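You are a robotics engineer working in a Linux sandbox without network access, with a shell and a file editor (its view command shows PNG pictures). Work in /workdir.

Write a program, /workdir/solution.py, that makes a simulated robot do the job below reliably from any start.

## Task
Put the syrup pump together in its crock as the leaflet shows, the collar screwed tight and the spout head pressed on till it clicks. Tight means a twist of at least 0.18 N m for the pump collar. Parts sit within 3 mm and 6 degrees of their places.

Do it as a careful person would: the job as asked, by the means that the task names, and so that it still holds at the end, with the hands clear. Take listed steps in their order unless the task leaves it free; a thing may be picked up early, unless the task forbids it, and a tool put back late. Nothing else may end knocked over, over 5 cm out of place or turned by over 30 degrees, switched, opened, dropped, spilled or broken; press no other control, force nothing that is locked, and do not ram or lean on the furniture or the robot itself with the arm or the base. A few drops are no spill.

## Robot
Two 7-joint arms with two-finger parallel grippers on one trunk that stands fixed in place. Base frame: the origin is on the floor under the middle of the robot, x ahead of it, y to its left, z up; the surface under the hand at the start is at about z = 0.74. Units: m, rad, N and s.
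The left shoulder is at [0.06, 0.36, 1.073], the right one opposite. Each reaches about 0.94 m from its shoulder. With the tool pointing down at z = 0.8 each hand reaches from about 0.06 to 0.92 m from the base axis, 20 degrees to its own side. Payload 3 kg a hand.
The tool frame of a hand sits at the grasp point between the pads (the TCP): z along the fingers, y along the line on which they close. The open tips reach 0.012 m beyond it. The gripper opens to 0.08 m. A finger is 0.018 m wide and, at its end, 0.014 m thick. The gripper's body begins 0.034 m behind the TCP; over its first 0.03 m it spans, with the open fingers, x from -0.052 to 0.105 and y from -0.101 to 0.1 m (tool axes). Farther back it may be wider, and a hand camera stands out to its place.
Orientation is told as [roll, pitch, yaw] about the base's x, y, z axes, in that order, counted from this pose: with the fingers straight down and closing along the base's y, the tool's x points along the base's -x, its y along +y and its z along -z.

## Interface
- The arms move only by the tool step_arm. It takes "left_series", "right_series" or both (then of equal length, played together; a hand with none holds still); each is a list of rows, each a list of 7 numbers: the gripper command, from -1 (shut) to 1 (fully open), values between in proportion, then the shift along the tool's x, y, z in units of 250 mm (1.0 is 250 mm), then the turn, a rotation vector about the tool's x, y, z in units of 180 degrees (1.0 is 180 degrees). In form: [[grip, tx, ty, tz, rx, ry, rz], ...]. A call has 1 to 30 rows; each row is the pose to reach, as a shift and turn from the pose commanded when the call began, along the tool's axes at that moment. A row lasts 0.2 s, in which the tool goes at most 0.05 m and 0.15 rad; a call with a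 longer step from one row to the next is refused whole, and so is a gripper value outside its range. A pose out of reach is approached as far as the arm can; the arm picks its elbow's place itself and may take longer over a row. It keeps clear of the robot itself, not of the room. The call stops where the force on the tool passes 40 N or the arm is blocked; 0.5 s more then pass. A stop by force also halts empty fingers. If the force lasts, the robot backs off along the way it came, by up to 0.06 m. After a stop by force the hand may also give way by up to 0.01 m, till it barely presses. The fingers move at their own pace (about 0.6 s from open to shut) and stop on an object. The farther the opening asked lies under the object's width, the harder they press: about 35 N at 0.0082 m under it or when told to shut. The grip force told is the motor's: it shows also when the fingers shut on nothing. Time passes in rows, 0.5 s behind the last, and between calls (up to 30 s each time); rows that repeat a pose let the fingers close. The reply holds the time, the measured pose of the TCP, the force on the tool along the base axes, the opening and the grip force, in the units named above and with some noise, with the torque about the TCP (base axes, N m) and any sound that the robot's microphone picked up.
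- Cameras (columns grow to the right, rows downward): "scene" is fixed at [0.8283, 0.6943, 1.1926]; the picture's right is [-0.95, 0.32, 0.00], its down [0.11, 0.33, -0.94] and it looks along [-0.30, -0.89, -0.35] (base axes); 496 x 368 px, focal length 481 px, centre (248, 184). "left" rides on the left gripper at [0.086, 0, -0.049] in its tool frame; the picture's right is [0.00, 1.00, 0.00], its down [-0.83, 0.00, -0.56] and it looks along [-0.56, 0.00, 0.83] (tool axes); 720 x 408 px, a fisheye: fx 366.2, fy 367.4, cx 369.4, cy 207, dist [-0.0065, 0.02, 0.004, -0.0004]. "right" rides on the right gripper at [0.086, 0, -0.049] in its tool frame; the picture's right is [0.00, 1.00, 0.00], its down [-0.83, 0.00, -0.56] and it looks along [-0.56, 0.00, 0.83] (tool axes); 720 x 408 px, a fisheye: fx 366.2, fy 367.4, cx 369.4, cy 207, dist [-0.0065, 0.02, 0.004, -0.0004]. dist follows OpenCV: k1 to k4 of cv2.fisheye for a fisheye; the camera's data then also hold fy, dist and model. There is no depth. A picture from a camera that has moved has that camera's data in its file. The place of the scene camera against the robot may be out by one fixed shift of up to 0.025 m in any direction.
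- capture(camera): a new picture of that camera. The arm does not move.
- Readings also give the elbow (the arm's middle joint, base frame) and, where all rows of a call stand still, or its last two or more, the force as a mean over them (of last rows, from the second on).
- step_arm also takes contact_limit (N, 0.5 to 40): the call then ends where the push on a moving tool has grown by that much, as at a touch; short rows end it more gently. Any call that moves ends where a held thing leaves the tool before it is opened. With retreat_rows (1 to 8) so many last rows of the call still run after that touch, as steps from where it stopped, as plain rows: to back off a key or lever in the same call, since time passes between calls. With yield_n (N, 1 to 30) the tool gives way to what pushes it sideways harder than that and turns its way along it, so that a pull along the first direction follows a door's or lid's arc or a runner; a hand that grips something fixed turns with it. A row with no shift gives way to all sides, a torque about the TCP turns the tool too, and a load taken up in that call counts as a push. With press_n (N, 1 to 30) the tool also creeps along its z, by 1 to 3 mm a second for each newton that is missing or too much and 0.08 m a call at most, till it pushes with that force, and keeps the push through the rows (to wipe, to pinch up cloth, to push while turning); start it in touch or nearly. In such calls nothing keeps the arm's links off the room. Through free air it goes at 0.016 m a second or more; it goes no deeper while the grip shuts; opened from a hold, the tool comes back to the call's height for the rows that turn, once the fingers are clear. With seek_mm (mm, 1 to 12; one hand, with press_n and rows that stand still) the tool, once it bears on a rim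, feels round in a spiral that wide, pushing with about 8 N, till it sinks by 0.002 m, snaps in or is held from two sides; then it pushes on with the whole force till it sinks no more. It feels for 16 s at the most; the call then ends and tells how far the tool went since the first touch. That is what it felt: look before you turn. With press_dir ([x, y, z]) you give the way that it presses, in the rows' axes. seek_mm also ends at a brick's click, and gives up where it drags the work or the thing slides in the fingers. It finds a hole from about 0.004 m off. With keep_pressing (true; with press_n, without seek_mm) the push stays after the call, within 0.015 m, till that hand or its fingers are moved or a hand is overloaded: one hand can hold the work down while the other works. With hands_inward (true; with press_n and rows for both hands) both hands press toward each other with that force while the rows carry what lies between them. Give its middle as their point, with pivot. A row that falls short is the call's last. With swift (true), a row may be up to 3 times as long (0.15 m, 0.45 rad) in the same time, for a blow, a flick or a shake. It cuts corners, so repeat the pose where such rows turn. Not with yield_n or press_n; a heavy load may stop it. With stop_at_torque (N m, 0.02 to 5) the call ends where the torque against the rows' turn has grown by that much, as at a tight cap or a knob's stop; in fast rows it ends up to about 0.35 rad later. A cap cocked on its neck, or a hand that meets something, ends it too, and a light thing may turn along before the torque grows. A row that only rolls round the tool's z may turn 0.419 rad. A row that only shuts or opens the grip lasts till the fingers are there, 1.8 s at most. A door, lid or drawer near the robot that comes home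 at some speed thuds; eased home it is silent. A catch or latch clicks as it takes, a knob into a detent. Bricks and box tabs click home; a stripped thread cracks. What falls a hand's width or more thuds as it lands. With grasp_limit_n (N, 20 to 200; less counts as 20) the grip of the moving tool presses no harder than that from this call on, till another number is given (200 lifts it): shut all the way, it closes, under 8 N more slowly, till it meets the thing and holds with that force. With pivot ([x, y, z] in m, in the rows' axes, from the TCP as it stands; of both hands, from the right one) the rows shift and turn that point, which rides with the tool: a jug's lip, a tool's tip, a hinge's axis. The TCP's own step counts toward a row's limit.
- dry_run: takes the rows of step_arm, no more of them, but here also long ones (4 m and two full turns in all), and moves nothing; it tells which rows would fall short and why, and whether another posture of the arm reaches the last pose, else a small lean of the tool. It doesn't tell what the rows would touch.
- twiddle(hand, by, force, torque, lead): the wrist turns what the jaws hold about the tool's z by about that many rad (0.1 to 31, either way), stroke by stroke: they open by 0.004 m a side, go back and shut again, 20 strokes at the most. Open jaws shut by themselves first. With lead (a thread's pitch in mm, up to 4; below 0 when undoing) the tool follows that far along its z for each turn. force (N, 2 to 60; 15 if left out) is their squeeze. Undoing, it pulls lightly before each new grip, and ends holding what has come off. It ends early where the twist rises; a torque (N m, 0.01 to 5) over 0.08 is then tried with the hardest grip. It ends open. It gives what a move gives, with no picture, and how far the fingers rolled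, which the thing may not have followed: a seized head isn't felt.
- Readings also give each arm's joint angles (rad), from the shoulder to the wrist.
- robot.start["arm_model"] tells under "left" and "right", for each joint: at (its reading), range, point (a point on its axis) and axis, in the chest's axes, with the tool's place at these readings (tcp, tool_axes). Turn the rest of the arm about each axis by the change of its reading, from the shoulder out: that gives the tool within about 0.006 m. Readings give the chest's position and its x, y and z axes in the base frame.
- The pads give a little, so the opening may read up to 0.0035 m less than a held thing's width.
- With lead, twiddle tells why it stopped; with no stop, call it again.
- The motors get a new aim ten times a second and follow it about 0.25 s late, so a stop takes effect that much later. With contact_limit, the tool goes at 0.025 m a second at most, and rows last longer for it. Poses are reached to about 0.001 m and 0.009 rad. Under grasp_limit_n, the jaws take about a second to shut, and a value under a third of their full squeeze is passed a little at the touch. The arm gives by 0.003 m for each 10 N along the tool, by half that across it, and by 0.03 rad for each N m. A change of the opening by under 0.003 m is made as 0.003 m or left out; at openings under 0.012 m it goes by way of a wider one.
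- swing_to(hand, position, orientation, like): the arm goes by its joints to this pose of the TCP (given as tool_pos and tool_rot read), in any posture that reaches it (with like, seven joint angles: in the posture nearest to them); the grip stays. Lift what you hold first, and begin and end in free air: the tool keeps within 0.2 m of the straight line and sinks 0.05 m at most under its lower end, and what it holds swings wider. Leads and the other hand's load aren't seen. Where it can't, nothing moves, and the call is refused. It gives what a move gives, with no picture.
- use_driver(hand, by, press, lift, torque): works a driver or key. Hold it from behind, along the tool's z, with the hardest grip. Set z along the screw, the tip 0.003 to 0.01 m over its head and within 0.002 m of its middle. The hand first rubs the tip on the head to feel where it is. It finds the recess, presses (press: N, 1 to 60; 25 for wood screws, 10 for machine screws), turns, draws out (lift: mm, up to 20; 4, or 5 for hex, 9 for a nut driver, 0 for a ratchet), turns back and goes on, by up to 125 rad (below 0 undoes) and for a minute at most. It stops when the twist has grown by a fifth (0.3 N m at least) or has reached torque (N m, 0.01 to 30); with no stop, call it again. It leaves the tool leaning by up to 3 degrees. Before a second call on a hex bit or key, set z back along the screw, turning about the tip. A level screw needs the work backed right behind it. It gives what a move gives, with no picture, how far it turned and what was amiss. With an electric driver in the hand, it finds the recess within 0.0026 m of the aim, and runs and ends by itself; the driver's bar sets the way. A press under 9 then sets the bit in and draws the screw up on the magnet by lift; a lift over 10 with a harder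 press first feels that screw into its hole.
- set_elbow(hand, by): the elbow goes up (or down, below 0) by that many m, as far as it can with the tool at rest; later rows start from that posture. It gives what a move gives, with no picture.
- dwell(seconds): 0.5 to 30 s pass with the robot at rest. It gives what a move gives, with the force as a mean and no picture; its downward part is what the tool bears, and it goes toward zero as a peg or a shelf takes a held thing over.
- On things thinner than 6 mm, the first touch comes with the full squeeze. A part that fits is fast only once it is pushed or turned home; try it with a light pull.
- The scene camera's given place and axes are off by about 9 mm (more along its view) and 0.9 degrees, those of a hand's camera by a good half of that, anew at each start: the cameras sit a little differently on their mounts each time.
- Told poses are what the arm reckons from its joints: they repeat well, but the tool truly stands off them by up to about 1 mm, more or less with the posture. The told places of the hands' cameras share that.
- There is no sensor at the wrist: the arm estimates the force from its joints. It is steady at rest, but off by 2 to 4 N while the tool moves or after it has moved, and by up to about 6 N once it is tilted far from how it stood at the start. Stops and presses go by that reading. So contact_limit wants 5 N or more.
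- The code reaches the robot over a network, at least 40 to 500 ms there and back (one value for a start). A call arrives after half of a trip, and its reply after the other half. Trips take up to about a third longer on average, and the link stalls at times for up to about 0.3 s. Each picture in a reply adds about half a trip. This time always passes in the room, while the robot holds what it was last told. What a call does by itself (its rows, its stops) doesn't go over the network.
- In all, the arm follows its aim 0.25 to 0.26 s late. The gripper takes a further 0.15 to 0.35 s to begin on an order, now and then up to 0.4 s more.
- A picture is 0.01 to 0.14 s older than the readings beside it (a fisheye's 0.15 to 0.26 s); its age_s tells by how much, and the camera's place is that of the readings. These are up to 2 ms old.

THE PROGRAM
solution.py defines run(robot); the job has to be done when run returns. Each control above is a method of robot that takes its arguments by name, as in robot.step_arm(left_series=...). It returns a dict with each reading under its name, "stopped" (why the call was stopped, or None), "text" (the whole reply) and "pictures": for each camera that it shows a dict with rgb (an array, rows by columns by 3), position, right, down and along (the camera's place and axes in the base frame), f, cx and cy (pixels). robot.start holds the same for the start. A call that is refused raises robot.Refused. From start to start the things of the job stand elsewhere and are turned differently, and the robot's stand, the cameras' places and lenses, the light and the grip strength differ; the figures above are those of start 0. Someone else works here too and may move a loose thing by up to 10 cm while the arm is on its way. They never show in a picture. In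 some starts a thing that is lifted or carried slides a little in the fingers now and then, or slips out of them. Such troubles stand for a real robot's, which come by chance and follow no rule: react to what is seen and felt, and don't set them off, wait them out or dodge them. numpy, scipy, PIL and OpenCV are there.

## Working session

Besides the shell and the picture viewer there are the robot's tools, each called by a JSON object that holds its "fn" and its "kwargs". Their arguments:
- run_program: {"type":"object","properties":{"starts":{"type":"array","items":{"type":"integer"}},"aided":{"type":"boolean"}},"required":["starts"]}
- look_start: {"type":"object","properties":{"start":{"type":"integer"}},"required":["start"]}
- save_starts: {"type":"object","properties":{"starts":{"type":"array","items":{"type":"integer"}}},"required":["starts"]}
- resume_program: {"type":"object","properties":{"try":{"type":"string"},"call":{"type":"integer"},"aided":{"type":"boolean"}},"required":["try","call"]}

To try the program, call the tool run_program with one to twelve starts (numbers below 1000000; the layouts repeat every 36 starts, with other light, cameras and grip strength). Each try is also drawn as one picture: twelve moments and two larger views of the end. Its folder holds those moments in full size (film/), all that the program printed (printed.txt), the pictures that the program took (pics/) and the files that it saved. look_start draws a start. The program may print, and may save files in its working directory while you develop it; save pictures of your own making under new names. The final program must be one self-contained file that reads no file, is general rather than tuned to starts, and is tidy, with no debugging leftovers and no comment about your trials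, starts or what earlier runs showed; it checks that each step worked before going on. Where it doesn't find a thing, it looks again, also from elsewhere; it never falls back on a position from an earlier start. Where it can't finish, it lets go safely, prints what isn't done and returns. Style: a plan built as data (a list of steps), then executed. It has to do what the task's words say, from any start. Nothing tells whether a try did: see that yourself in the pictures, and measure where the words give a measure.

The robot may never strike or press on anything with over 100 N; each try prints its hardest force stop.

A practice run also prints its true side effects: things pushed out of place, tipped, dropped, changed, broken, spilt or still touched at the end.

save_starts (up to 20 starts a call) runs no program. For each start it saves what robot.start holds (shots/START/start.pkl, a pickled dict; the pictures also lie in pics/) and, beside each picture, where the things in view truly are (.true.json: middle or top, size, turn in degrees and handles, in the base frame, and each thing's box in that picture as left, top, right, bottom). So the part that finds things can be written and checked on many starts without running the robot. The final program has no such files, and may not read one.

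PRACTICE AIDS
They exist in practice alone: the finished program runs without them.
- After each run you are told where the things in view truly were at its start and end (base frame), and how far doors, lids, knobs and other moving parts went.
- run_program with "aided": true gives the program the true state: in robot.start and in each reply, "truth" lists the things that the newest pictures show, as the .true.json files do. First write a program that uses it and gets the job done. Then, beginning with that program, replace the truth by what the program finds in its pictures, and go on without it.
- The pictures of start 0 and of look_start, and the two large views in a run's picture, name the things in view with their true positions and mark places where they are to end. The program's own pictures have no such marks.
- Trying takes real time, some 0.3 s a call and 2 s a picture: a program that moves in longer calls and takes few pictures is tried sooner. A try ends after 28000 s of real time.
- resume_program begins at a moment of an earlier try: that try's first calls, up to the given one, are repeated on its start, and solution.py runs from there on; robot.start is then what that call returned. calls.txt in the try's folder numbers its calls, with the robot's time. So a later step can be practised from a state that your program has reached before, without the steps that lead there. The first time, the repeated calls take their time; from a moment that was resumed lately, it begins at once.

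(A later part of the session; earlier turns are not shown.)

```bash
cd /workdir && cat src/50_parts.py src/55_find.py src/57_room.py
```

```text
# ---------------------------------------------------------------- the things of the job


def tinted(hue, spread, least, most=1.5):
    """Rates each pixel from 0 to 1: how near it is to this hue, with a saturation from least to most."""
    def rate(view):
        hues, saturations, _ = cv2.split(view.colours)
        off = np.abs((hues - hue + 180) % 360 - 180)
        return ramp(off, 2 * spread, spread) * ramp(saturations, 0.6 * least, least) * ramp(saturations, most + 0.1, most)
    return rate


def dark(most):
    """Rates each pixel from 0 to 1: how near it is to a grey no lighter than most."""
    def rate(view):
        _, saturations, values = cv2.split(view.colours)
        return ramp(values, most + 0.15, most) * ramp(saturations * values, 0.09, 0.05)
    return rate


def glittering(view):
    """Rates each pixel from 0 to 1: how grey the picture is around it, and how busy in all directions."""
    _, saturations, values = cv2.split(view.colours)
    along_x, along_y = slopes_of(np.log(values + 0.1))
    xx, yy, xy, tint, light = (cv2.GaussianBlur(image, (0, 0), 2) for image in (
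        along_x ** 2, along_y ** 2, along_x * along_y, saturations * values, values))
    busy = np.sqrt(np.maximum((xx + yy) / 2 - np.hypot((xx - yy) / 2, xy), 0))
    return ramp(busy, 0.012, 0.04) * ramp(tint, 0.12, 0.07) * ramp(light, 0.25, 0.4)


@lru_cache(32)
def rated(view, colour):
    return colour(view) * view.open


@dataclass(frozen=True)
class Kind:
    name: str
    lathes: tuple
    colour: object  # rates the pixels of a view
    spot: tuple  # the level discs or rings where that colour shows: inner radius, outer radius, heights
    falls: tuple = ()  # how else it may come to rest: its turn about its axis and its tilt, in degrees
    stands: tuple = (0.0,)  # how far over the table it may stand
    plain: bool = False  # its outside is as grey as shadows are, and only its mouth has the colour


POST = 0.016  # the height at which the seal waits on its post
CROCK = Kind("crock", (Lathe((0, 0), (51, 0), (56, 6), (56, 102), (52, 110), (23.4, 120), (23.4, 138), (21.25, 138),
                             (21.25, 135), (17, 135), (17, 113), (0, 113), creases=(4, 7, 9)),),
             tinted(42, 7, 0.18, 0.45), (0.028, 0.052, 0.112))
SEAL = Kind("neck seal", (Lathe((16.2, 0), (20.4, 0), (20.4, 5.7), (16.2, 5.7), (16.2, 0), creases=(2, 3)),),
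            tinted(4, 6, 0.4), (0.0165, 0.0205, 0.004), ((0, 18), (0, 35), (0, 60)), (0.0, POST))
BARREL = Kind("barrel", (Lathe((0, 0), (5.5, 0), (5.5, 13), (15, 17), (16, 22), (16, 108), (22.5, 108), (22.5, 111), (21.5, 112),
                               (14.5, 112), (13.3, 110.7), (13.3, 40), (0, 40), creases=(8, 10)),),
              dark(0.25), (0, 0.012, 0.111), ((0, 85.7),), plain=True)
BALL = Kind("ball", (Sphere(8),), tinted(223, 10, 0.4), (0, 0.007, 0.008))
SPRING = Kind("spring", (Lathe((0, 0), (11.7, 1), (11.7, 49), (0, 50)),), glittering, (0, 0.010, 0.012, 0.027, 0.042), ((0, 90),))
PLUNGER = Kind("plunger", (Lathe((0, 0), (12.5, 0), (12.5, 14), (5.9, 14), (5.9, 66.5), (4, 67), (4, 78), (3, 79), (0, 79), creases=(2,)),),
               tinted(44, 6, 0.6), (0, 0.006, 0.015, 0.04, 0.065), ((0, 97.5),))
COLLAR = Kind("collar", (Lathe((24, 0), (27.5, 0), (27.5, 23.6), (6.5, 23.6), (6.5, 20), (24, 20), (24, 0), creases=(2, 3)),),
              dark(0.5), (0.008, 0.027, 0.02), ((0, 90), (0, 180)))
RING = Kind("portion ring", (Lathe((7, 0), (13, 0), (13, 14.7), (7, 14.7), (7, 0), creases=(2, 3)),),
            tinted(127, 10, 0.3), (0.007, 0.013, 0.012), ((0, 90),))
SPOUT = Kind("spout head", (Lathe((0, 1), (4.4, 1), (4.4, 0), (16, 0), (16, 26), (18, 26.5), (14.8, 31), (0, 31), creases=(2, 6)),
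                            Lathe((0, 17), (4, 18), (4, 62), (0, 65), seat=frame_of((0, 0, 0.019), (0, np.pi / 2, 0))),
                            Lathe((0, 0), (3.6, 2), (3.6, 14), (0, 17), seat=frame_of((0.063, 0, 0.019), (0, 2.45, 0)))),
             tinted(19, 6, 0.28), (0, 0.017, 0.025), ((77, 85.7), (-77, 85.7), (0, 180)))
# ---------------------------------------------------------------- finding things

LEVEL = np.eye(3)[:2]
TOPPLED = 0.9


def on_post(seal):
    return seal.tilt < 0.12 and abs(seal.foot[2] - TABLE_Z - POST) < 0.004


def colour_map(views, kind, patch, heights):
    """For each cell, how much of the kind's colour the views see there at these heights."""
    total, count = np.zeros((2, patch.count, patch.count), np.float32)
    for view in views:
        for height in heights:
            rates, shown = patch.seen_in(view, rated(view, kind.colour), height)
            total += rates * shown
            count += shown
    return total / np.maximum(count, len(heights) * min(len(views), 2))


def standing_spots(views, kind, stand, patch, count=6):
    """Bodies that stand at this height where the kind's colour shows in the kind's size."""
    inner, outer, *heights = kind.spot
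    steps = np.arange(-int((outer + 0.016) / patch.cell), int((outer + 0.016) / patch.cell) + 1) * patch.cell
    radii = np.hypot(*np.meshgrid(steps, steps))
    inside = (radii >= inner) & (radii <= outer)
    outside = (radii > outer + 0.005) & (radii < outer + 0.016) | (radii < inner - 0.005)
    ratings = cv2.filter2D(colour_map(views, kind, patch, stand + np.array(heights)), -1, inside / inside.sum() - outside / outside.sum())
    peaks = (ratings == cv2.dilate(ratings, inside.astype(np.uint8) | (radii < inner + 0.006))) & (ratings > 0.15)
    return [Body(kind.lathes, frame_of(foot + stand * UP)) for foot in patch.points[peaks][np.argsort(-ratings[peaks])[:count]]]


def fallen_spots(views, kind, fall, patch, count=6):
    """Bodies that lie on the table in this way, where their outline from above and their colour suit the views."""
    body = Body(kind.lathes, frame_of(turn=(0, np.radians(fall[1]), 0)) @ frame_of(turn=np.radians(fall[0]) * UP))
    body = body.moved((*-body.middle[:2], TABLE_Z - body.surface()[:, 2].min()))
    height = body.middle[2] - TABLE_Z
    edges, seen = np.zeros((patch.count, patch.count, 2), np.float32), 2.0
    for view in views:
        level, shown = patch.seen_in(view, view.smooth, height)
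        shown = cv2.erode(shown, None)[..., None]
        edges, seen = edges + edges_of(level, 5 * view.grain) * shown, seen + shown
    layers = np.dstack([cv2.GaussianBlur(edges / seen, (0, 0), 1), colour_map(views, kind, patch, [height])]).astype(np.float32)
    points, tangents = body.contour(2 * UP, patch.cell)
    if kind.plain:  # a shiny tube is streaked all over along its axis
        points = np.vstack([points, body.lathes[0].surface])
        tangents = np.vstack([tangents, np.tile(UP, (len(points) - len(tangents), 1))])
    bare = ~body.hides(carry(body.frame, points), 2 * UP)

    def summed(layer, places, weights):
        kernel = np.zeros((81, 81), np.float32)
        np.add.at(kernel, tuple(np.round(places[:, 1::-1].T / patch.cell).astype(int) + 40), weights / len(places))
        return cv2.filter2D(layers[..., layer], -1, kernel)

    def rate(turned):
        normals = doubled(np.cross(UP, tangents[bare] @ turned.frame[:3, :3].T))
        outline = sum(summed(k, carry(turned.frame, points[bare]), normals[:, k]) for k in (0, 1))
        return outline if kind.plain else outline * summed(2, turned.surface(), 1.0)

    bodies = [body.moved(turn=yaw * UP) for yaw in np.arange(48) * np.pi / 24]
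    ratings = np.array([rate(turned) for turned in bodies])
    best = ratings.max(0)
    peaks = np.argwhere((best == cv2.dilate(best, np.ones((19, 19)))) & (best > 0.1 * best.max()))
    return [bodies[ratings[:, row, column].argmax()].moved(patch.points[row, column] * [1, 1, 0], yaw * UP)
            for row, column in peaks[np.argsort(-best[tuple(peaks.T)])[:count]] for yaw in (0, np.pi)]


def best_views(views, body, others, count=6):
    """The views that show most of the body's outline."""
    views = [view for view in views if view.shows(view.project(body.middle))]
    lengths = [len(body.outline(view, others)[0]) / norm(view.frame[:3, 3] - body.middle) for view in views]
    return [views[k] for k in np.argsort(lengths)[::-1][:count] if lengths[k] > 0]


def outline_match(views, body, others=()):
    """How well the pictures' edges follow the body's outline, from 0 to 1."""
    matches = np.concatenate([edge_match(view, *body.outline(view, others)[1:]) for view in views])
    return float(matches.sum() / max(len(matches), 12))


def likeness(views, kind, body, others=()):
    """How well both the body's outline and the kind's colour suit the views, from 0 to 1."""
    pixels = np.array([view.project(body.surface()) for view in views])
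    coloured = sum(sample(rated(view, kind.colour), at).sum() for view, at in zip(views, pixels))
    shown = sum(view.shows(at).sum() for view, at in zip(views, pixels))
    return outline_match(views, body, others) * (1 if kind.plain else ramp(coloured / max(shown, 1), 0, 0.4))


def turned_to_colour(views, body):
    """The spout head, turned about its axis so that its tube lies where the views see its colour."""
    tube = carry(SPOUT.lathes[1].seat, np.linspace(0.024, 0.06, 8)[:, None] * UP)
    frames = [body.frame @ frame_of(turn=angle * UP) for angle in np.arange(0, 2 * np.pi, 0.02)]
    points = np.array([carry(frame, tube) for frame in frames])
    ratings = sum(sample(rated(view, SPOUT.colour), view.project(points)).mean(1) for view in views)
    return body.at(frames[ndimage.gaussian_filter1d(ratings, 3, mode="wrap").argmax()])


def fit_pose(views, kind, body, others=(), free=False):
    """The body, moved a little on its support so that it suits the views; if free, also lifted and tipped."""
    yaw = 0.05 if kind is SPOUT or body.tilt > 0.2 else 0.0
    spread = np.array([0.002, 0.002, 0.002 * free, 0.03 * free, 0.03 * free, yaw])
    return fit_edges(views, lambda n: body.moved(n[:3], n[3:]), spread, (8, 5, 3, 2, 2) if free else (4, 2, 2), others)[0]


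def settle(views, kind, body, within, others=()):
    """The body, shifted on its support by up to within m so that it suits the views."""
    if kind is SPOUT and body.tilt < TOPPLED:
        body = turned_to_colour(views, body.at(slide_to_edges(views, Body(body.lathes[:1], body.frame), LEVEL, within, others).frame))
    else:
        body = slide_to_edges(views, body, LEVEL, within, others)
    return fit_pose(views, kind, body, others)


def search(views, kind, patch, others=(), fallen=False):
    """The places where the kind may stand, or also lie, best first, each as a rating from 0 to 1 and a body."""
    bodies = [body for stand in kind.stands for body in standing_spots(views, kind, stand, patch)]
    bodies += [body for fall in kind.falls if fallen for body in fallen_spots(views, kind, fall, patch)]
    found = []
    for body in bodies:
        near = best_views(views, body, others)
        if near:
            body = settle(near, kind, body, 0.016 if kind.plain and body.tilt > TOPPLED else 0.008, others)
            found.append((likeness(near, kind, body, others) * min(len(near), 2) / 2, body))
    return sorted(found, key=lambda entry: -entry[0])


def label_bearing(views, crock):
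    """The direction in which the crock's dark label faces, and how clearly it shows (0 to 1)."""
    outward = circle(720)
    points = crock.foot + 0.056 * outward + np.array([0.034, 0.038, 0.070, 0.074])[:, None, None] * UP
    total, weight = np.zeros((2, len(outward)))
    for view in views:
        pixels = view.project(points)
        facing = ramp((unit(view.frame[:3, 3] - points) * outward).sum(-1), 0.1, 0.3) * view.shows(pixels)
        values = sample(view.colours[..., 2], pixels)
        beside = sample(view.colours[..., 2], view.project(points[:1] + 0.056 * UP))
        total += (facing * (2 * ramp(values / (beside + 0.01), 0.75, 0.5) - 1)).sum(0)
        weight += facing.sum(0)
    ratings = ndimage.uniform_filter1d(total / np.maximum(weight, 2), 201, mode="wrap")
    best = ndimage.gaussian_filter1d(ratings, 3, mode="wrap").argmax()
    return bearing(outward[best]), ratings[best]


def blue_cast(view, barrel):
    """How much bluer the barrel's mouth is than its flange. The ball itself lies too deep to be lit, but it tints the wall."""
    mouth, flange = (sample(view.smooth, view.project(carry(barrel.frame, np.multiply.outer(radii, circle(40)) + 0.111 * UP))).mean((0, 1)) + 1
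                     for radii in ((0.003, 0.006, 0.009, 0.0115), (0.017, 0.019)))
    return np.log(mouth[2] / mouth[0] * flange[0] / flange[2])
# ---------------------------------------------------------------- what else is on the table


def agreed_edges(views, patch):
    """The points over the patch at which the views see the same edge, and how well they agree (0 to 1)."""
    images = [np.log(view.smooth.mean(2) + 20) for view in views]
    points, scores = [], []
    for height in np.arange(0, 0.28, 0.004):
        total = np.zeros((2, patch.count, patch.count), np.float32)
        count = total[0] + 5
        for view, image in zip(views, images):
            level, shown = patch.seen_in(view, image, height)
            shown = cv2.erode(shown, None)
            slope = slopes_of(level)
            total += slope * (shown / np.sqrt((slope ** 2).sum(0) + 0.015 ** 2))
            count += shown
        score = cv2.GaussianBlur((total ** 2).sum(0) / count ** 2, (0, 0), 0.8)
        if height == 0:
            score *= 1.15  # soft shadows suit any height; give them to the table
        points.append(patch.points[score > 0.17] + height * UP)
        scores.append(score[score > 0.17])
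    return np.vstack(points), np.concatenate(scores)


def lumps_of(points):
    """For each point, the number of the lump that it belongs to, and that lump's size."""
    cells = ((points - points.min(0, initial=1)) / [0.012, 0.012, 0.02]).astype(int).T
    filled = np.zeros(cells.max(1, initial=0) + 1)
    filled[tuple(cells)] = 1
    lumps = ndimage.label(filled, np.ones((3, 3, 3)))[0][tuple(cells)]
    return lumps, np.bincount(lumps)[lumps]


def standing_points(views, patch):
    """Points on whatever stands on the patch: the best edge along each line of sight, in lumps that reach the table."""
    points, scores = agreed_edges(views, patch)
    wins, seen = np.zeros((2, len(points)))
    for view in views:
        pixels = view.project(points)
        shown = view.shows(pixels)
        cells = tuple(pixels[shown].round().astype(int).T[::-1])
        best = np.zeros(view.open.shape, np.float32)
        np.maximum.at(best, cells, scores[shown])
        wins[shown] += scores[shown] >= 0.93 * cv2.dilate(best, None)[cells]
        seen += shown
    points = points[(wins >= np.maximum(0.55 * seen, 4)) & (points[:, 2] > TABLE_Z + 0.002)]
    lumps, sizes = lumps_of(points)
    return points[np.isin(lumps, lumps[points[:, 2] < TABLE_Z + 0.06]) & (sizes >= 25)]


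def box(back, front, half, height):
    """Points on the rim of a box's top, and all over that top."""
    along, across = np.meshgrid(np.linspace(back, front, int((front - back) / 0.004)), np.linspace(-half, half, int(half / 0.002)))
    top = np.dstack([along, across, np.full_like(along, height)])
    return np.vstack([top[0, ::2], top[-1, ::2], top[::2, 0], top[::2, -1]]), top.reshape(-1, 3)


# The stands that the parts dry on, as boxes. The block's origin is under its high end, the rest's under the seal's post.
BLOCK = (box(-0.03, 0.03, 0.03, 0.05), box(0.03, 0.14, 0.03, 0.018))
REST = (box(-0.092, -0.032, 0.025, 0.015), box(-0.032, 0.028, 0.025, 0.005))


def locate_stand(stand, points, origins):
    """The frame, at one of these origins, in which the stand's rims lie best on the points, and how well (0 to 1)."""
    cell = np.array([0.002, 0.002, 0.004])
    corner = np.append(origins.min(0)[:2] - 0.16, TABLE_Z) - cell / 2
    shape = np.append((np.ptp(origins, axis=0)[:2] + 0.32) // cell[:2], 16).astype(int)
    volume = np.histogramdd((points - corner) / cell, shape, [(0, count) for count in shape])[0]
    volume = np.tanh(3 * ndimage.gaussian_filter(volume, (1, 1, 0.5)))
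    rims = np.vstack([rim for rim, _ in stand])

    def best(feet, yaws, order):
        ratings = np.array([ndimage.map_coordinates(volume, ((feet[:, None] + carry(frame_of(turn=yaw * UP), rims) - corner) / cell - 0.5).T,
                                                    order=order).mean(0) for yaw in yaws])
        turn, place = np.unravel_index(ratings.argmax(), ratings.shape)
        return feet[place], yaws[turn], ratings.max()

    foot, yaw, _ = best(origins, np.arange(0, 2 * np.pi, 0.06), 0)
    foot, yaw, rating = best(Patch(foot, 0.004, 0.0007).points.reshape(-1, 3), yaw + np.linspace(-0.08, 0.08, 17), 1)
    return frame_of(foot, yaw * UP), rating


def stand_tops(points, middle, seal):
    """Points on the tops of the stands that show among the standing points."""
    origins = Patch(middle, 0.48, 0.004).points.reshape(-1, 3)
    level = points[np.abs(points[:, 2] - TABLE_Z - 0.05) < 0.003]
    candidates = [(BLOCK, origins[cKDTree(level[:, :2]).query(origins[:, :2], distance_upper_bound=0.022)[0] < 1])]
    if seal and on_post(seal):
        candidates.append((REST, np.array([[*seal.foot[:2], TABLE_Z]])))
    tops = [np.zeros((0, 3))]
    for stand, origins in candidates:
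        frame, rating = locate_stand(stand, points, origins) if len(origins) else (None, 0)
        note("stand", len(stand[0][0]), rating)
        if rating > 0.18:
            tops += [carry(frame, top) for _, top in stand]
    return np.vstack(tops)


def clutter_among(points, known):
    """The points that belong to nothing known, without small lumps. What is tall may go on above what was seen."""
    points = points[cKDTree(known[:, :2]).query(points[:, :2])[0] > 0.018]
    points = points[lumps_of(points)[1] >= 120]
    tall = points[points[:, 2] > TABLE_Z + 0.16]
    return np.vstack([points, tall * [1, 1, 0] + (TABLE_Z + 0.28) * UP])
```

```bash
cd /workdir && cat src/60_plan.py src/65_grasp.py src/70_scene.py src/80_job.py
```

```text
# ---------------------------------------------------------------- the plan


@dataclass(frozen=True)
class Step:
    """How one part is fitted. Heights and widths are in m."""
    kind: Kind
    tips: float  # the fingertips' height over the part's foot
    gape: float  # the jaws' opening around the part
    width: float  # their opening when they hold it
    seat: float  # the part's foot over the crock's, when it is home
    short: float  # how far over its seat the part is when the hand has lowered it
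    finish: str  # "drop", "set down", "screw" or "press"
    aside: float = 0.0  # how far from the part's axis the jaws close


PLAN = [
    Step(SEAL_ON_POST, tips=0.001, gape=0.058, width=0.018, seat=0.0, short=0.001, finish="lay aside"),
    Step(SEAL, tips=0.002, gape=0.016, width=0.0046, seat=0.135, short=0.001, finish="set down", aside=0.0175),
    Step(BARREL, tips=0.1035, gape=0.066, width=0.0445, seat=0.0335, short=0.0015, finish="set down"),
    Step(BALL, tips=0.0025, gape=0.032, width=0.0146, seat=0.055, short=0.091, finish="drop"),
    Step(SPRING, tips=0.038, gape=0.042, width=0.0232, seat=0.060, short=0.050, finish="drop"),
    Step(PLUNGER, tips=0.054, gape=0.036, width=0.011, seat=0.110, short=0.0007, finish="set down"),
    Step(COLLAR, tips=0.0175, gape=0.076, width=0.054, seat=0.1274, short=0.009, finish="screw"),
    Step(RING, tips=0.003, gape=0.044, width=0.0254, seat=0.151, short=0.0, finish="set down"),
    Step(SPOUT, tips=0.0105, gape=0.056, width=0.0342, seat=0.177, short=0.0087, finish="press"),
]
# ---------------------------------------------------------------- choosing a grasp

SPINS = np.arange(48) * np.pi / 24
LEANS = np.arange(-9, 12) * 0.1
HOVER = 0.09


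def grips(step):
    """Tool frames in the part's frame, for each spin about its axis and each lean about the jaws' line."""
    return np.array([[hand_frame((step.tips + 0.012 * np.cos(lean) + 0.009 * abs(np.sin(lean))) * UP, spin, lean)
                      for lean in LEANS] for spin in SPINS]) @ frame_of((0, step.aside, 0))


class Approaches:
    """A table of tool frames that an arm might come down to, and how awkward each is."""

    def __init__(self, arm, frames, opening, obstacles):
        self.frames, self.opening = frames, opening
        flat, shape = frames.reshape(-1, 4, 4), frames.shape[:2]
        angles, slack = arm.chain.solve(flat)
        slack = np.minimum(slack, arm.chain.solve(raised(flat, HOVER), angles)[1] + 0.05)
        strain = 2 * ramp(slack, 0.5, 0.15) ** 2 + 0.5 * norm(flat[:, :2, 3] - arm.shoulder[:2], axis=1) + 0.2 * np.abs(angles[:, 4])
        self.strain = np.where(slack > 0.15, strain, np.inf).reshape(shape)
        self.angles, self.joints = angles.reshape(*shape, 7), arm.chain.place(angles)[0].reshape(*shape, 7, 3)
        self.obstacles = [points[norm(points[:, :2] - flat[0, :2, 3], axis=1) < 0.4] for points in obstacles]

    def crowding(self, index):
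        return crowding(self.frames[index], self.joints[index], self.opening, *self.obstacles)


def cheapest(costs, extra):
    """The index with the least sum of its cost and extra(index), which is slow to work out; and that sum."""
    best, least = None, np.inf
    for index in zip(*np.unravel_index(np.argsort(costs, axis=None), costs.shape)):
        if costs[index] >= least:
            break
        total = costs[index] + extra(index)
        if total < least:
            best, least = index, total
    return best, least


@dataclass
class Grasp:
    cost: float
    arm: Arm
    held: np.ndarray  # the part's frame in the tool frame
    spin: float  # the part's turn against its seat
    taking_posture: np.ndarray
    putting_posture: np.ndarray


def best_grasp(arm, step, body, seat, obstacles, failed):
    """The arm's least awkward way to take the body and bring it to its seat, unlike the tool frames that failed."""
    table = grips(step)
    take = Approaches(arm, body.frame @ table, step.gape, obstacles)
    put = Approaches(arm, raised(seat, step.short) @ table, step.gape, obstacles)
    costs = take.strain + np.abs(LEANS) * (1 if step.finish in ("drop", "set down") and not step.aside else 3)
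    for frame in failed:
        costs = costs + 4 * ramp(norm(take.frames[..., :3, :] - frame[:3], axis=(2, 3)), 0.8, 0.2)
    if step.kind is SPOUT:
        beside_tube = np.where(np.abs(np.sin(SPINS)) < 0.65, np.sin(SPINS) ** 2 + 0.3 * (np.cos(SPINS) > 0), np.inf)
        taking, cost = cheapest(costs + put.strain + beside_tube[:, None], lambda index: take.crowding(index) + put.crowding(index))
        putting = taking
    else:
        taking, cost = cheapest(costs + put.strain.min(0), take.crowding)
        putting = taking and cheapest(np.where(LEANS == LEANS[taking[1]], put.strain, np.inf), put.crowding)[0]
    return taking and Grasp(cost, arm, inv(table[taking]), SPINS[putting[0]] - SPINS[taking[0]], take.angles[taking], put.angles[putting])
# ---------------------------------------------------------------- keeping track of the table

# Where the hands look from: x, y and pitch. A sweep counts from the crock, with y toward the arm's own side.
FIRST_LOOKS = [(0.56, 0.2, 0.5), (0.56, -0.2, 0.5), (0.4, -0.4, 0.4), (0.4, 0.4, 0.4), (0.4, 0.05, 0.2), (0.7, 0.05, 0.3)]
SWEEP = [(-0.22, 0.22, 0.4), (-0.06, 0.22, 0.45), (0.1, 0.22, 0.1), (0.1, 0.04, 0.1), (-0.06, 0.04, 0.45), (-0.22, 0.04, 0.4)]


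class Scene:
    """Looks through the hands' cameras, and keeps what they have shown."""

    def __init__(self, link):
        self.link = link
        self.arms = Arm(link, "left"), Arm(link, "right")
        self.crock = Body(CROCK.lathes, np.eye(4))  # with the parts fitted so far; its x axis points to the label
        self.loose = {}  # the parts that wait, by kind
        self.stands = self.clutter = np.zeros((0, 3))

    def look(self, arm):
        self.link.call("dwell", seconds=0.5)
        return View(self.link.call("capture", camera=arm.side)["pictures"][arm.side], arm)

    def swing(self, arm, frame, like=EASY_POSTURE):
        for other in self.arms:
            if other is not arm:
                other.park()
        arm.swing(frame, like)

    def look_from(self, arm, frame):
        frame = arm.nearest_in_reach(frame)[0]
        self.swing(arm, frame)
        if frame[2, 3] < TRAVEL_Z - 0.005:
            arm.go(frame)
        return self.look(arm)

    def find_crock(self):
        views = []
        for x, y, pitch in FIRST_LOOKS:
            views.append(self.look_from(self.arms[y < 0], hand_frame((x, y, TRAVEL_Z), pitch=pitch)))
            for colour, outline, body in search(views, CROCK, Patch((0.6, 0), 0.55, 0.004))[:1] if len(views) > 1 else []:
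                if colour > 0.18 and outline > 0.26:
                    self.crock = self.crock.at(body.frame)
                    return
        raise Trouble("the crock is not to be seen")

    def sweep(self, arm):
        x, y, _ = self.crock.foot
        return [self.look_from(arm, hand_frame((max(x + ahead, 0.33), y + aside * arm.outward, TRAVEL_Z - 0.02), pitch=pitch))
                for ahead, aside, pitch in SWEEP]

    def calibrate(self, arm):
        """Works out how the arm's camera sits, from views of the crock all round; returns the views."""
        views, (x, y, _) = self.sweep(arm), self.crock.foot
        for z, turn in ((1.07, -1.9), (1.07, 0), (1.07, 1.9), (0.93, 1.9), (0.93, 0), (0.93, -1.9)):
            views.append(self.look_from(arm, hand_frame((x, y, z), arm.facing(self.crock.foot) + turn)))

        def arrange(numbers):
            arm.mount = frame_of(numbers[2:5], numbers[5:])
            return self.crock.at(frame_of((*numbers[:2], 0)) @ self.crock.frame)

        crock, share = fit_edges(views, arrange, np.repeat([0.0033, 0.0013, 0.0027], (2, 3, 3)), (24, 16, 10, 6, 4, 2, 2))
        note("calibrated", arm.side, share, crock.foot)
        if share < 0.45:
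            raise Trouble(f"the {arm.side} camera's views of the crock don't agree")
        self.crock = crock
        return views

    def survey(self, kinds, views):
        """Finds the crock, these kinds of parts and whatever else stands about in the views."""
        crock = settle(best_views(views, self.crock, ()), CROCK, self.crock, 0.008)
        self.crock = crock.at(frame_of(crock.foot, label_bearing(views, crock)[0] * UP))
        self.loose, ratings = {}, {}
        for kind in kinds:
            for colour, outline, body in search(views, kind, Patch(crock.foot, 0.42, 0.002), (crock,))[:1]:
                note("found", kind.name, colour, outline, body.foot)
                if outline > 0.35 and colour * outline > 0.15:
                    self.loose[kind], ratings[kind] = body, colour * outline
        if SEAL in self.loose and SEAL_ON_POST in self.loose:
            self.loose.pop(min(SEAL, SEAL_ON_POST, key=ratings.get))
        bodies = [crock, *self.loose.values()]
        points = standing_points([view.without(bodies) for view in views], Patch(crock.foot, 0.48, 0.0025))
        self.stands = stand_tops(points, crock.foot, self.loose.get(SEAL_ON_POST))
        self.clutter = clutter_among(points, np.vstack([self.stands, *(body.surface() for body in bodies)]))

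    def others(self, kind):
        return [self.crock, *(body for other, body in self.loose.items() if other is not kind)]

    def obstacles(self, kind):
        """The solid points and the clutter that a hand has to avoid when it fetches this kind."""
        return columns(np.vstack([self.stands, *(body.surface() for body in self.others(kind))])), columns(self.clutter)

    def free_spot(self, kind):
        """A frame on the table, amid the things, with room for the hand and not far from this part."""
        points = np.vstack(self.obstacles(kind))
        spots = Patch(self.crock.foot, 0.3, 0.01).points.reshape(-1, 3)
        spots = spots[Delaunay([body.foot[:2] for body in self.others(None)]).find_simplex(spots[:, :2]) >= 0]
        room = [cKDTree(points[points[:, 2] > TABLE_Z + height, :2]).query(spots[:, :2])[0] - wanted
                for height, wanted in ((0, 0.06), (0.035, 0.12))]
        way = norm(spots - self.loose[kind].foot, axis=1) + norm(spots - self.crock.foot, axis=1)
        return frame_of(spots[(np.minimum(room, 0).sum(0) - 0.05 * way).argmax()])

    def carry_over(self, arm, goal, like):
        """Carries what the hand holds to over the goal, as low as the things on the way allow."""
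        obstacles = self.obstacles(None)
        for z in np.arange(max(goal[2, 3], arm.frame[2, 3]), max(goal[2, 3], TRAVEL_Z) + 0.03, 0.03):
            start, end = (raised(frame, z - frame[2, 3]) for frame in (arm.frame, goal))
            start, end = arm.nearest_in_reach(start, arm.read("joint angles"))[0], arm.nearest_in_reach(end, like)[0]
            frames, joints = arm.arc(start, end, like)
            if all(crowding(*row, 0.08, *obstacles, margin=0.015) < 1 for row in zip(frames[:-1], joints)):
                break
        note("carry", z, goal[2, 3], len(frames))
        arm.follow(np.vstack([line(arm.frame, start, 0.035), frames]))

    def seat(self, step, spin=0.0):
        return self.crock.frame @ frame_of(step.seat * UP, spin * UP)
# ---------------------------------------------------------------- the job


def seen_in_hand(view, body):
    """The held body where the view shows it: it may have slid or tipped between the fingers."""
    held = inv(view.hand) @ body.frame
    spread = np.array([0.0002, 0.0001, 0.00005, 0.002, 0.003])
    return fit_edges([view], lambda n: body.at(view.hand @ frame_of(n[:3], (*n[3:], 0)) @ held), spread, (5, 3, 2, 2))


class Job:
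    def __init__(self, robot):
        self.link = Link(robot)
        self.scene = Scene(self.link)
        self.to_do = list(PLAN)

    def prepare(self):
        scene = self.scene
        for arm in sorted(scene.arms, key=lambda arm: -abs(arm.frame[1, 3])):
            arm.park()
        scene.find_crock()
        scene.survey([step.kind for step in self.to_do], [view for arm in scene.arms[::-1] for view in scene.calibrate(arm)])

    def look_again(self):
        scene = self.scene
        scene.find_crock()
        scene.survey([step.kind for step in self.to_do], [view for arm in scene.arms[::-1] for view in scene.sweep(arm)])

    def confirm(self, arm, kind, within=0.005):
        """Looks at a waiting part from close by."""
        scene = self.scene
        views, others = [scene.look(arm)], scene.others(kind)
        body = settle(views, kind, scene.loose[kind], within, others)
        match = outline_match(views, body, others)
        note("confirm", kind.name, match, body.foot, truth=(kind, body))
        if match < 0.3:
            raise Trouble(f"the {kind.name} is not where it was")
        scene.loose[kind] = body
        return body

    def take(self, step, seat, failed):
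        scene, kind = self.scene, step.kind
        if kind not in scene.loose:
            raise Trouble(f"the {kind.name} is not to be seen")
        grasps = [best_grasp(arm, step, scene.loose[kind], seat, scene.obstacles(kind), failed) for arm in scene.arms]
        if not any(grasps):
            raise Trouble(f"the {kind.name} is out of reach")
        grasp = min(filter(None, grasps), key=lambda grasp: grasp.cost)
        arm, taking = grasp.arm, scene.loose[kind].frame @ inv(grasp.held)
        note("grasp", kind.name, arm.side, grasp.cost, np.degrees(np.arccos(min(1, -taking[2, 2]))))
        scene.swing(arm, taking, grasp.taking_posture)
        arm.jaws(step.gape)
        arm.go(raised(taking, HOVER))
        taking = self.confirm(arm, kind).frame @ inv(grasp.held)
        failed.append(taking)
        arm.feel(raised(taking, 0.035))
        taking = self.confirm(arm, kind).frame @ inv(grasp.held)
        arm.creep(raised(taking, 0.035))
        if arm.feel(taking) > 0.003:
            raise Trouble(f"something is in the hand's way at the {kind.name}")
        arm.creep(taking)
        arm.jaws(0, 4, grasp_limit_n=20 if kind is SEAL_ON_POST else 40)
        note("shut", kind.name, arm.opening, arm.read("gripper_force"))
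        part = scene.loose.pop(kind)
        if kind is not SEAL_ON_POST:
            view = scene.look(arm)
            was = part
            part = settle([view], kind, part, 0.002)
            note("gripped", kind.name, outline_match([view], part), (part.foot - was.foot) @ view.hand[:3, :3] * 1e3, truth=(kind, part))
        grasp.held = inv(arm.frame) @ part.frame
        if kind is SEAL_ON_POST:
            arm.move(raised(taking, 0.01), step=0.0015)
            arm.hold(3)
        arm.go(raised(taking, 0.02), step=0.005)
        note("lifted", kind.name, arm.opening)
        if abs(arm.opening - step.width) > 0.003:
            raise Trouble(f"the fingers don't hold the {kind.name}")
        return grasp

    def aim(self, step, grasp, within):
        """Looks at the crock and the held part, and returns the tool frame that brings the part to its seat."""
        scene, arm = self.scene, grasp.arm
        view = scene.look(arm)
        part = Body(step.kind.lathes, view.hand @ grasp.held)
        seen, share = seen_in_hand(view, part)
        note("in hand", step.kind.name, share, difference(part.frame, seen.frame)[0] @ view.hand[:3, :3] * 1e3,
             np.degrees(difference(part.frame, seen.frame)[1]), truth=(step.kind, seen))
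        part = seen
        grasp.held = inv(view.hand) @ part.frame
        crock = settle([view], CROCK, scene.crock, within, (part,))
        match = outline_match([view], crock, (part,))
        note("crock", match, (crock.foot - scene.crock.foot) * 1e3, truth=(CROCK, crock))
        if match < 0.3:
            raise Trouble("the crock is not where it was")
        scene.crock = crock
        return scene.seat(step, grasp.spin) @ inv(grasp.held)

    def bring(self, step, grasp):
        scene, arm = self.scene, grasp.arm
        entry = scene.crock.surface()[:, 2].max() - scene.seat(step)[2, 3]
        home = scene.seat(step, grasp.spin) @ inv(grasp.held)
        scene.swing(arm, home, grasp.putting_posture)
        home = self.aim(step, grasp, 0.008)
        arm.go(raised(home, entry + 0.02))
        home = self.aim(step, grasp, 0.004)
        arm.creep(raised(home, entry + 0.004))
        beyond = 0 if step.finish == "drop" else 0.004
        left = arm.feel(raised(home, step.short - beyond), beyond + 0.0015)
        note("lowered", step.kind.name, (left - beyond) * 1e3, (arm.frame - home)[:2, 3] * 1e3)
        if left > beyond + 0.003:
            raise Trouble(f"the {step.kind.name} doesn't go in")

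    def let_go(self, arm, width):
        arm.move(raised(arm.frame, 0.001))
        arm.jaws(width, 3)
        arm.move(raised(arm.frame, 0.01), step=0.005)
        arm.go(raised(arm.frame, 0.06), step=0.015)

    def screw(self, step, arm):
        scene = self.scene
        self.let_go(arm, step.gape)
        grip = hand_frame(scene.seat(step)[:3, 3] + (step.short + step.tips + 0.012) * UP, arm.facing(scene.crock.foot))
        scene.swing(arm, grip)
        arm.go(raised(grip, 0.03))
        arm.creep(grip)
        for _ in range(10):
            reply = self.link.call("twiddle", hand=arm.side, by=3.0, force=30, torque=0.08, lead=3)
            note("twiddle", reply["fingers rolled"], reply["stopped"], arm.frame[:3, 3], truth=(COLLAR, None))
            if reply["stopped"]:
                break
        arm.jaws(0, 4, grasp_limit_n=200)
        arm.hold(10, press_n=20)
        reply = arm.play([(np.zeros(3), 0.02 * k * UP) for k in range(1, 31)], press_n=20, stop_at_torque=0.45)
        note("tight", reply["stopped"], arm.read("moment"), truth=(COLLAR, None))

    def press(self, step, arm):
        for force in (10, 20, 25, 30):
            reply = arm.hold(10, press_n=force, press_dir=(-UP @ arm.frame[:3, :3]).tolist())
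            note("press", force, arm.frame[:3, 3], reply.get("heard"))
            if "snap" in reply["text"]:
                return
        raise Trouble("the spout head doesn't click")

    def inspect(self, step, arm):
        scene = self.scene
        views = [scene.look(arm)]
        lens = inv(views[0].hand) @ views[0].frame
        tilted = hand_frame(np.zeros(3), arm.facing(scene.crock.foot), 0.45)
        views.append(scene.look_from(arm, frame_of(scene.crock.foot + 0.31 * UP - (tilted @ lens)[:3, 3]) @ tilted))
        part = Body(step.kind.lathes, scene.seat(step))
        crock = settle(views, CROCK, scene.crock, 0.008, (part,))
        scene.crock = crock
        part = Body(step.kind.lathes, scene.seat(step))
        seen, share = fit_edges(views, lambda n: part.at(part.frame @ frame_of(n[:3], n[3:])),
                                np.array([0.001, 0.001, 0.001, 0.02, 0.02, 0.02]), (6, 4, 2, 2), (crock,))
        shift, turn = difference(part.frame, seen.frame)
        note("inspect", step.kind.name, share, shift * 1e3, np.degrees(turn), truth=(step.kind, seen))
        if step.finish != "drop":
            scene.crock = crock.joined(part)

    def face_label(self):
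        scene = self.scene
        crock = scene.crock
        spot = crock.foot + 0.13 * crock.frame[:3, 0] + 0.32 * UP
        arm = min(scene.arms, key=lambda arm: abs(wrap(bearing(-crock.frame[:3, 0]) - arm.facing(spot))))
        views = [scene.look_from(arm, hand_frame(spot, bearing(-crock.frame[:3, 0])))]
        crock = settle(views, CROCK, crock, 0.004)
        angle, clear = label_bearing(views, crock)
        scene.crock = crock.at(frame_of(crock.foot, angle * UP))
        note("label", np.degrees(angle), clear, truth=(CROCK, scene.crock))

    def fit(self, step, failed):
        if step.kind is SPOUT:
            self.face_label()
        if step.finish == "lay aside":
            if SEAL in self.scene.loose:
                return
            spot = self.scene.free_spot(step.kind) if step.kind in self.scene.loose else None
            grasp = self.take(step, spot, failed)
            down = spot @ frame_of(step.short * UP, grasp.spin * UP) @ inv(grasp.held)
            self.scene.swing(grasp.arm, down, grasp.putting_posture)
            grasp.arm.go(raised(down, 0.03))
            grasp.arm.feel(down, 0.001)
            self.let_go(grasp.arm, step.gape)
            self.scene.loose[SEAL] = Body(SEAL.lathes, spot)
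            self.confirm(grasp.arm, SEAL, 0.012)
            return
        grasp = self.take(step, self.scene.seat(step), failed)
        self.bring(step, grasp)
        if step.finish == "screw":
            self.screw(step, grasp.arm)
        elif step.finish == "press":
            self.press(step, grasp.arm)
        self.let_go(grasp.arm, step.gape)
        self.inspect(step, grasp.arm)

    def work(self):
        self.prepare()
        while self.to_do:
            step, failed = self.to_do[0], []
            for attempt in range(3):
                try:
                    self.fit(step, failed)
                    break
                except Trouble as trouble:
                    note("TROUBLE", trouble, truth=(step.kind, None))
                    for arm in self.scene.arms:
                        if 0.003 < arm.opening and arm.grip == -1:
                            raise
                        arm.rise()
                        arm.jaws(0.08)
                    self.look_again()
            else:
                raise Trouble("gave up")
            self.to_do.pop(0)
        for arm in self.scene.arms:
            arm.park()


def run(robot):
    job = Job(robot)
    try:
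        job.work()
    except Trouble as trouble:
        print(f"Not done: {', '.join(step.kind.name for step in job.to_do)} ({trouble}).")
```

```bash
cd /workdir && cat dev/hook.py dev/b.sh dev/mk.sh dev/off.py dev/f3.py dev/x1.py dev/lg.sh; ls dev runs | head -100
```

```text
# ---- dev hook
import pickle as _pk, time as _time
np.set_printoptions(precision=4, suppress=True, linewidth=200)
_KN = {'crock': 'syrup crock', 'neck seal': 'neck seal', 'barrel': 'pump barrel', 'ball': 'valve ball', 'spring': 'pump spring', 'plunger': 'pump plunger', 'portion ring': 'portion ring', 'collar': 'pump collar', 'spout head': 'spout head'}
_G = dict(link=None, n=0, T={}, views=[], notes=[], job=None, quiet=[])
def _fmt(x):
    if isinstance(x, (float, np.floating)): return f'{x:.4g}'
    if isinstance(x, np.ndarray): return str(np.round(x, 4 if np.abs(x).max() < 1.5 and x.size == 3 and abs(x[2]) > 0.7 and abs(x[0]) > 0.2 else 1).tolist())
    return str(x)
def note(*a, truth=None):
    L = _G['link']; s = f"[{_G['n']}|{L.readings['clock']:.0f}|v{len(_G['views'])-1}] " + ' '.join(map(_fmt, a))
    if truth and _KN[truth[0].name] in _G['T']:
        t = _G['T'][_KN[truth[0].name]]; s += f" || T {t['centre']} tilt {t['tilt']} yaw {t['yaw']} z {t['foot_top_z']}"
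        if truth[1] is not None:
            b = truth[1]; h = t['size'][2] / 2; c = carry(b.frame, np.array([0.028 if truth[0] is SPOUT else 0, 0, h])); s += f" err {np.round((c - t['centre']) * 1e3, 1).tolist()}"
            if truth[0] in (SPOUT, CROCK): s += f" dyaw {np.degrees(wrap(bearing(b.frame[:3, 0]) - np.radians(t['yaw'] - 90))):.1f}"
    _G['notes'].append(s); open('log.txt', 'a').write(s + '\n')
    if a[0] in ('TROUBLE',): print(s[:200])
_call = Link.call
def _logged(self, control, **kw):
    _G['link'] = self; _G['n'] += 1; r = _call(self, control, **kw)
    for t in r.get('truth') or []:
        o = _G['T'].get(t['name']); _G['T'][t['name']] = t
        if o and norm(np.subtract(o['centre'], t['centre'])) > 0.004 and max(o['foot_top_z'][0], t['foot_top_z'][0]) < 0.757: note('MOVED', t['name'], o['centre'], t['centre'], t['tilt'])
    hs = [h for h in ('left', 'right') if h + '_series' in kw or kw.get('hand') == h]
    if r.get('stopped') or r.get('heard'): note('  stop', control, str(r.get('stopped'))[:110], r.get('heard'), *[np.array(r[h + k], float) for h in hs for k in ('_tool_pos', '_wrist_force')], *[r[h + '_opening'] for h in hs])
    J = _G['job']; t = _G['T'].get(_KN[J.to_do[0].kind.name]) if J and J.to_do else None
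    if hs: open('trace.txt', 'a').write(f"[{_G['n']}|{r['clock']:.1f}] {control} {len(kw.get(hs[0] + '_series', ''))} " + ' '.join(f'{k}={v}' for k, v in kw.items() if k in ('contact_limit', 'press_n', 'grasp_limit_n', 'stop_at_torque', 'seek_mm')) + f" {hs[0][0]} " + ' '.join(str(r[hs[0] + k]) for k in ('_tool_pos', '_tool_rot', '_wrist_force', '_opening', '_gripper_force')) + f" Mz {r[hs[0] + '_moment'][2]} {str(r.get('stopped') or '')[:60]} {r.get('heard') or ''}" + (f" T {t['centre']} {t['tilt']} {t['yaw']}" if t else '') + '\n')
    if control == 'capture':
        h = kw['camera']; L = self.readings; p = dict(r['pictures'][h]); p['rgb'] = cv2.imencode('.png', p['rgb'])[1]
        _G['views'].append(dict(pic=p, hand=h, pose=np.r_[L[h + '_tool_pos'], L[h + '_tool_rot']], w=L[h + '_opening'], q=L[h + '_joint angles'], T={k: v for k, v in _G['T'].items()}, n=_G['n']))
    return r
Link.call = _logged
_init = Job.__init__
def _newinit(self, robot): _init(self, robot); _G['job'] = self
Job.__init__ = _newinit
_run = run
def run(robot):
    t0 = _time.process_time()
    try: _run(robot)
    finally:
        J = _G['job']
        _pk.dump(dict(views=_G['views'], mounts={a.side: a.mount for a in J.scene.arms}, notes=_G['notes']), open('views.pkl', 'wb'))
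        print('cpu', round(_time.process_time() - t0), 'calls', _G['n'], 'views', len(_G['views']))
#!/bin/bash
cd /workdir; dev/mk.sh src/*.py dev/hook.py "$@"
#!/bin/bash
cd /workdir; python3 - "$@" <<'P'
import sys
open('solution.py','w').write('\n\n'.join(open(f).read() for f in sys.argv[1:]))
P
python3 -m py_compile solution.py
"""offline harness: execs the src modules, loads saved views"""
import glob,pickle,sys,time
for f in sorted(glob.glob('/workdir/src/[0-6]*.py')): exec(compile(open(f).read(),f,'exec'))
np.set_printoptions(precision=4,suppress=True,linewidth=200)
cv2.setNumThreads(1)
class FakeLink:
    def __init__(s,k=0): s.readings=pickle.load(open(f'/workdir/shots/{k}/start.pkl','rb'))
def FakeArm(side): return Arm(FakeLink(),side)
def mkview(d,arms):
    h=d['hand']; a=arms[h]; p=d['pose'] if 'pose' in d else np.array([*d['pos'],*d['rot']]); a.link.readings.update({h+'_tool_pos':p[:3],h+'_tool_rot':p[3:],h+'_opening':d['w']}); v=View(d['pic'],a); v.tag=d.get('tag'); v.p=p; v.w=d['w']; v.d=d; return v
def load(s):
    D=pickle.load(open(sorted(glob.glob(f'/workdir/runs/*_start{s}/data.pkl'))[-1],'rb')); arms={h:FakeArm(h) for h in('left','right')}
    return [mkview(d,arms) for d in D['views']],arms,D['T']
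STARTS=[2,5,6,7,8,12,13,18,22,24,32,34]
def overlay(view,bodies,size=300,zoom=None,others=()):
    P=np.vstack([b.outline(view,[o for o in (*bodies,*others) if o is not b])[1] for b in bodies])
    if not len(P): return np.zeros((size,size,3),'u1')
    c=(P.min(0)+P.max(0))/2; z=zoom or size/(np.ptp(P,axis=0).max()+16)
    M=np.array([[-z,0,size/2+z*c[0]],[0,-z,size/2+z*c[1]]])
    im=cv2.warpAffine(view.rgb,M,(size,size),flags=cv2.INTER_CUBIC)
    for p in P@M[:,:2].T+M[:,2]: cv2.circle(im,(int(p[0]*16),int(p[1]*16)),14,(255,0,255),-1,cv2.LINE_AA,4)
    return im
def show(ims,n=4,name='a'):
    ims=list(ims); ims+= [np.zeros_like(ims[0])]*(-len(ims)%n)
    cv2.imwrite(f'/workdir/pics/{name}.png',np.vstack([np.hstack(ims[i:i+n]) for i in range(0,len(ims),n)])[...,::-1])
def loadc(s):
    V,arms,T=load(s); M=pickle.load(open('/workdir/dev/mounts.pkl','rb'))[s]
    for h in arms: arms[h].mount=M[0][h]
    return V,arms,T
def tomo(items,rr,zr,res=0.25,nang=72):
    r=np.arange(rr[0],rr[1],res)/1e3; z=np.arange(zr[1],zr[0],-res)/1e3; acc=np.zeros((len(z),len(r))); cnt=acc+1e-3
    an=np.linspace(0,2*np.pi,nang,endpoint=False); U=np.stack([np.cos(an),np.sin(an),0*an],-1); Tn=np.stack([-np.sin(an),np.cos(an),0*an],-1)
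    for v,fr in items:
        P=carry(fr,r[None,:,None,None]*U+z[:,None,None,None]*UP); p=v.project(P); t=unit(v.project(P[::4,::4]+1e-4*Tn@fr[:3,:3].T)-p[::4,::4]); t=np.repeat(np.repeat(t,4,0),4,1)[:len(z),:len(r)]
        n=t[...,::-1]*[1,-1]; g=[np.linalg.norm(sample(v.smooth,p+(k+.5)*n)-sample(v.smooth,p+(k-.5)*n),axis=-1) for k in(-1.5,0,1.5)]
        e=(g[1]-0.5*(g[0]+g[2]))/(np.maximum(np.maximum(g[0],g[2]),g[1])+4*v.grain); ok=v.shows(p); acc+=(e*ok).sum(-1); cnt+=ok.sum(-1)
    return acc/cnt,r*1e3,z*1e3
def tomo_img(a,r,z,zoom=2,peaks=True):
    from scipy.ndimage import maximum_filter
    im=cv2.applyColorMap(np.clip(a/a.max()*255,0,255).astype('u1'),cv2.COLORMAP_INFERNO)[...,::-1]; im=np.ascontiguousarray(cv2.resize(im,None,fx=zoom,fy=zoom))
    pk=np.argwhere((a==maximum_filter(a,7))&(a>0.25*a.max())); pk=sorted(pk,key=lambda p:-a[p[0],p[1]])[:10]
    print([(float(round(r[j],2)),float(round(z[i],2)),float(round(a[i,j],2))) for i,j in pk])
    for i,j in pk: cv2.putText(im,f'{r[j]:.1f},{z[i]:.1f}',(int(j*zoom)+4,int(i*zoom)),0,0.38,(0,255,255))
    return im
KN={'syrup crock':CROCK,'neck seal':SEAL,'pump barrel':BARREL,'valve ball':BALL,'pump spring':SPRING,'pump plunger':PLUNGER,'portion ring':RING,'pump collar':COLLAR,'spout head':SPOUT}
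def true_body(T,n):
    t=T[n]; P=np.array([*t['centre'][:2],0.756 if n=='neck seal' else 0.74]); d=np.radians(t['yaw']-90)
    if n=='spout head': P=P-0.028*np.array([np.cos(d),np.sin(d),0])
    return Body(KN[n].lathes,frame_of(P,(0,0,d)))
def loadr(run):
    D=pickle.load(open(glob.glob(f'/workdir/runs/{run}*/views.pkl')[0],'rb')); arms={h:FakeArm(h) for h in('left','right')}
    for h in arms: arms[h].mount=D['mounts'][h]
    for d in D['views']: d['pic']['rgb']=cv2.imdecode(d['pic']['rgb'],1)
    return [mkview(d,arms) for d in D['views']],arms,D['notes']
def crop(v,P,size=400,zoom=2.5):
    c=v.project(np.array(P,float)); M=np.array([[-zoom,0,size/2+zoom*c[0]],[0,-zoom,size/2+zoom*c[1]]]); return cv2.warpAffine(v.rgb,M,(size,size),flags=cv2.INTER_CUBIC)
def note(*a,**k): pass
exec(open('/workdir/dev/off.py').read())
from collections import defaultdict
R=defaultdict(list)
for s in STARTS[::1]:
    V,arms,T=loadc(s); V=V[:24] if len(V)>24 else V
    crock=true_body(T,'syrup crock'); P=Patch(crock.foot,0.45,0.002)
    for n,kind in KN.items():
        F=search(V if kind is not CROCK else V[:2],kind,P if kind is not CROCK else Patch((0.6,0),0.55,0.004),(crock,) if kind is not CROCK else ()); t=true_body(T,n)
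        ok=[norm(b.foot-t.foot)<(0.004 if kind is not CROCK else 0.012) for _,b in F]
        R[n].append(f"{max([m for (m,_),o in zip(F,ok) if o],default=0):.2f}/{max([m for (m,_),o in zip(F,ok) if not o],default=0):.2f}".replace('0.','.'))
for n in R: print(n[-6:],*R[n])
def run(robot):
    link = Link(robot); _G['link'] = link
    link.readings['arm_model'] = _pk.load(open('/workdir/shots/4/start.pkl', 'rb'))['arm_model']
    arm = min((Arm(link, s) for s in ('left', 'right')), key=lambda a: a.frame[2, 3]); arm.grip = 0.058 / 0.04 - 1
    arm.hold(1); rng = np.random.default_rng(1)
    def st():
        t = _G['T']['neck seal']; return f"(tip{(arm.frame[2, 3] - 0.768) * 1e3:.1f} w{arm.opening * 1e3:.0f} z{(t['centre'][2] - 0.759) * 1e3:.0f} t{t['tilt']} r{(_G['T']['valve rest']['centre'][2] - 0.75) * 1e3:.0f})"
    home = arm.frame
    global note
    note = lambda *a, **k: None
    for tips, speed, force in TRIALS:
        t = _G['T']['neck seal']
        if t['tilt'] > 3 or t['centre'][2] > 0.7605: print('not seated', t['centre'], t['tilt']); break
        g = home.copy(); g[:3, 3] = [*(t['centre'][:2] + rng.uniform(-0.0005, 0.0005, 2)), 0.768]
        arm.creep(raised(g, 0.012)); arm.creep(raised(g, tips / 1e3)); s = f'{tips} {speed} {force}: '
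        arm.jaws(0, 4, grasp_limit_n=force); s += st()
        arm.move(raised(g, 0.007), step=speed / 1e3); s += ' pop' + st()
        arm.hold(3)
        if arm.opening < 0.024: arm.move(raised(g, 0.02), step=0.005)
        s += ' end' + st()
        print(s)
        t = _G['T']['neck seal']
        if t['centre'][2] > 0.768:
            if t['tilt'] > 15 and t['tilt'] < 165: break
            g[:2, 3] += np.array(_G['T']['valve rest']['centre'][:2]) + Rotation.from_euler('z', _G['T']['valve rest']['yaw'], degrees=True).apply([0.032, 0, 0])[:2] - t['centre'][:2]
            arm.creep(raised(g, 0.02 - (t['centre'][2] - 0.7645))); arm.jaws(0.03, 3)
        arm.jaws(0.058, 4)
TRIALS = [(2, 0.3, 20), (1.5, 0.3, 20), (2.5, 0.3, 20)] * 4
#!/bin/bash
# lg.sh run from to [trace]
f=/workdir/runs/$1/${4:-log}.txt; awk -F'[][|]' -v a=$2 -v b=$3 '$2>=a && $2<=b' $f | sed 's/stopped in row/r/; s/ hand): the/)/; s/; the comm[a-z ]*//; s/, / /g; s/\.0\b//g' | cut -c1-230
dev:
b.sh
cam.py
dsheet.py
f0.py
f1.py
f2.py
f3.py
hook.py
lay.py
lg.sh
mk.sh
mounts.pkl
off.py
sh.py
shapes.py
sheet.py
sift.py
slips.py
sub.py
t1.py
t10.py
t11.py
t12.py
t13.py
t14.py
t15.py
t16.py
t17.py
t18.py
t19.py
t2.py
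t20.py
t21.py
t3.py
t4.py
t5.py
t6.py
t7.py
t8.py
t9.py
true.py
v.py
x1.py
x2.py

runs:
002_start1
004_start4
005_start4
006_start4
007_start4
008_start4
009_start4
010_start0
011_start0
012_start0
013_start27
013_start7
014_start27
015_start27
016_start27
017_start27
018_start27
019_start27
020_start27
021_start27
022_start0
022_start32
023_start12
023_start13
023_start18
023_start2
023_start22
023_start24
023_start32
023_start34
023_start5
023_start6
023_start7
023_start8
024_start11
024_start21
024_start29
025_start29
026_start4
027_start24
028_start24
029_start24
030_start22
032_start0
032_start27
033_start0
033_start1
033_start27
033_start3
033_start4
033_start9
034_start4
035_start4
```

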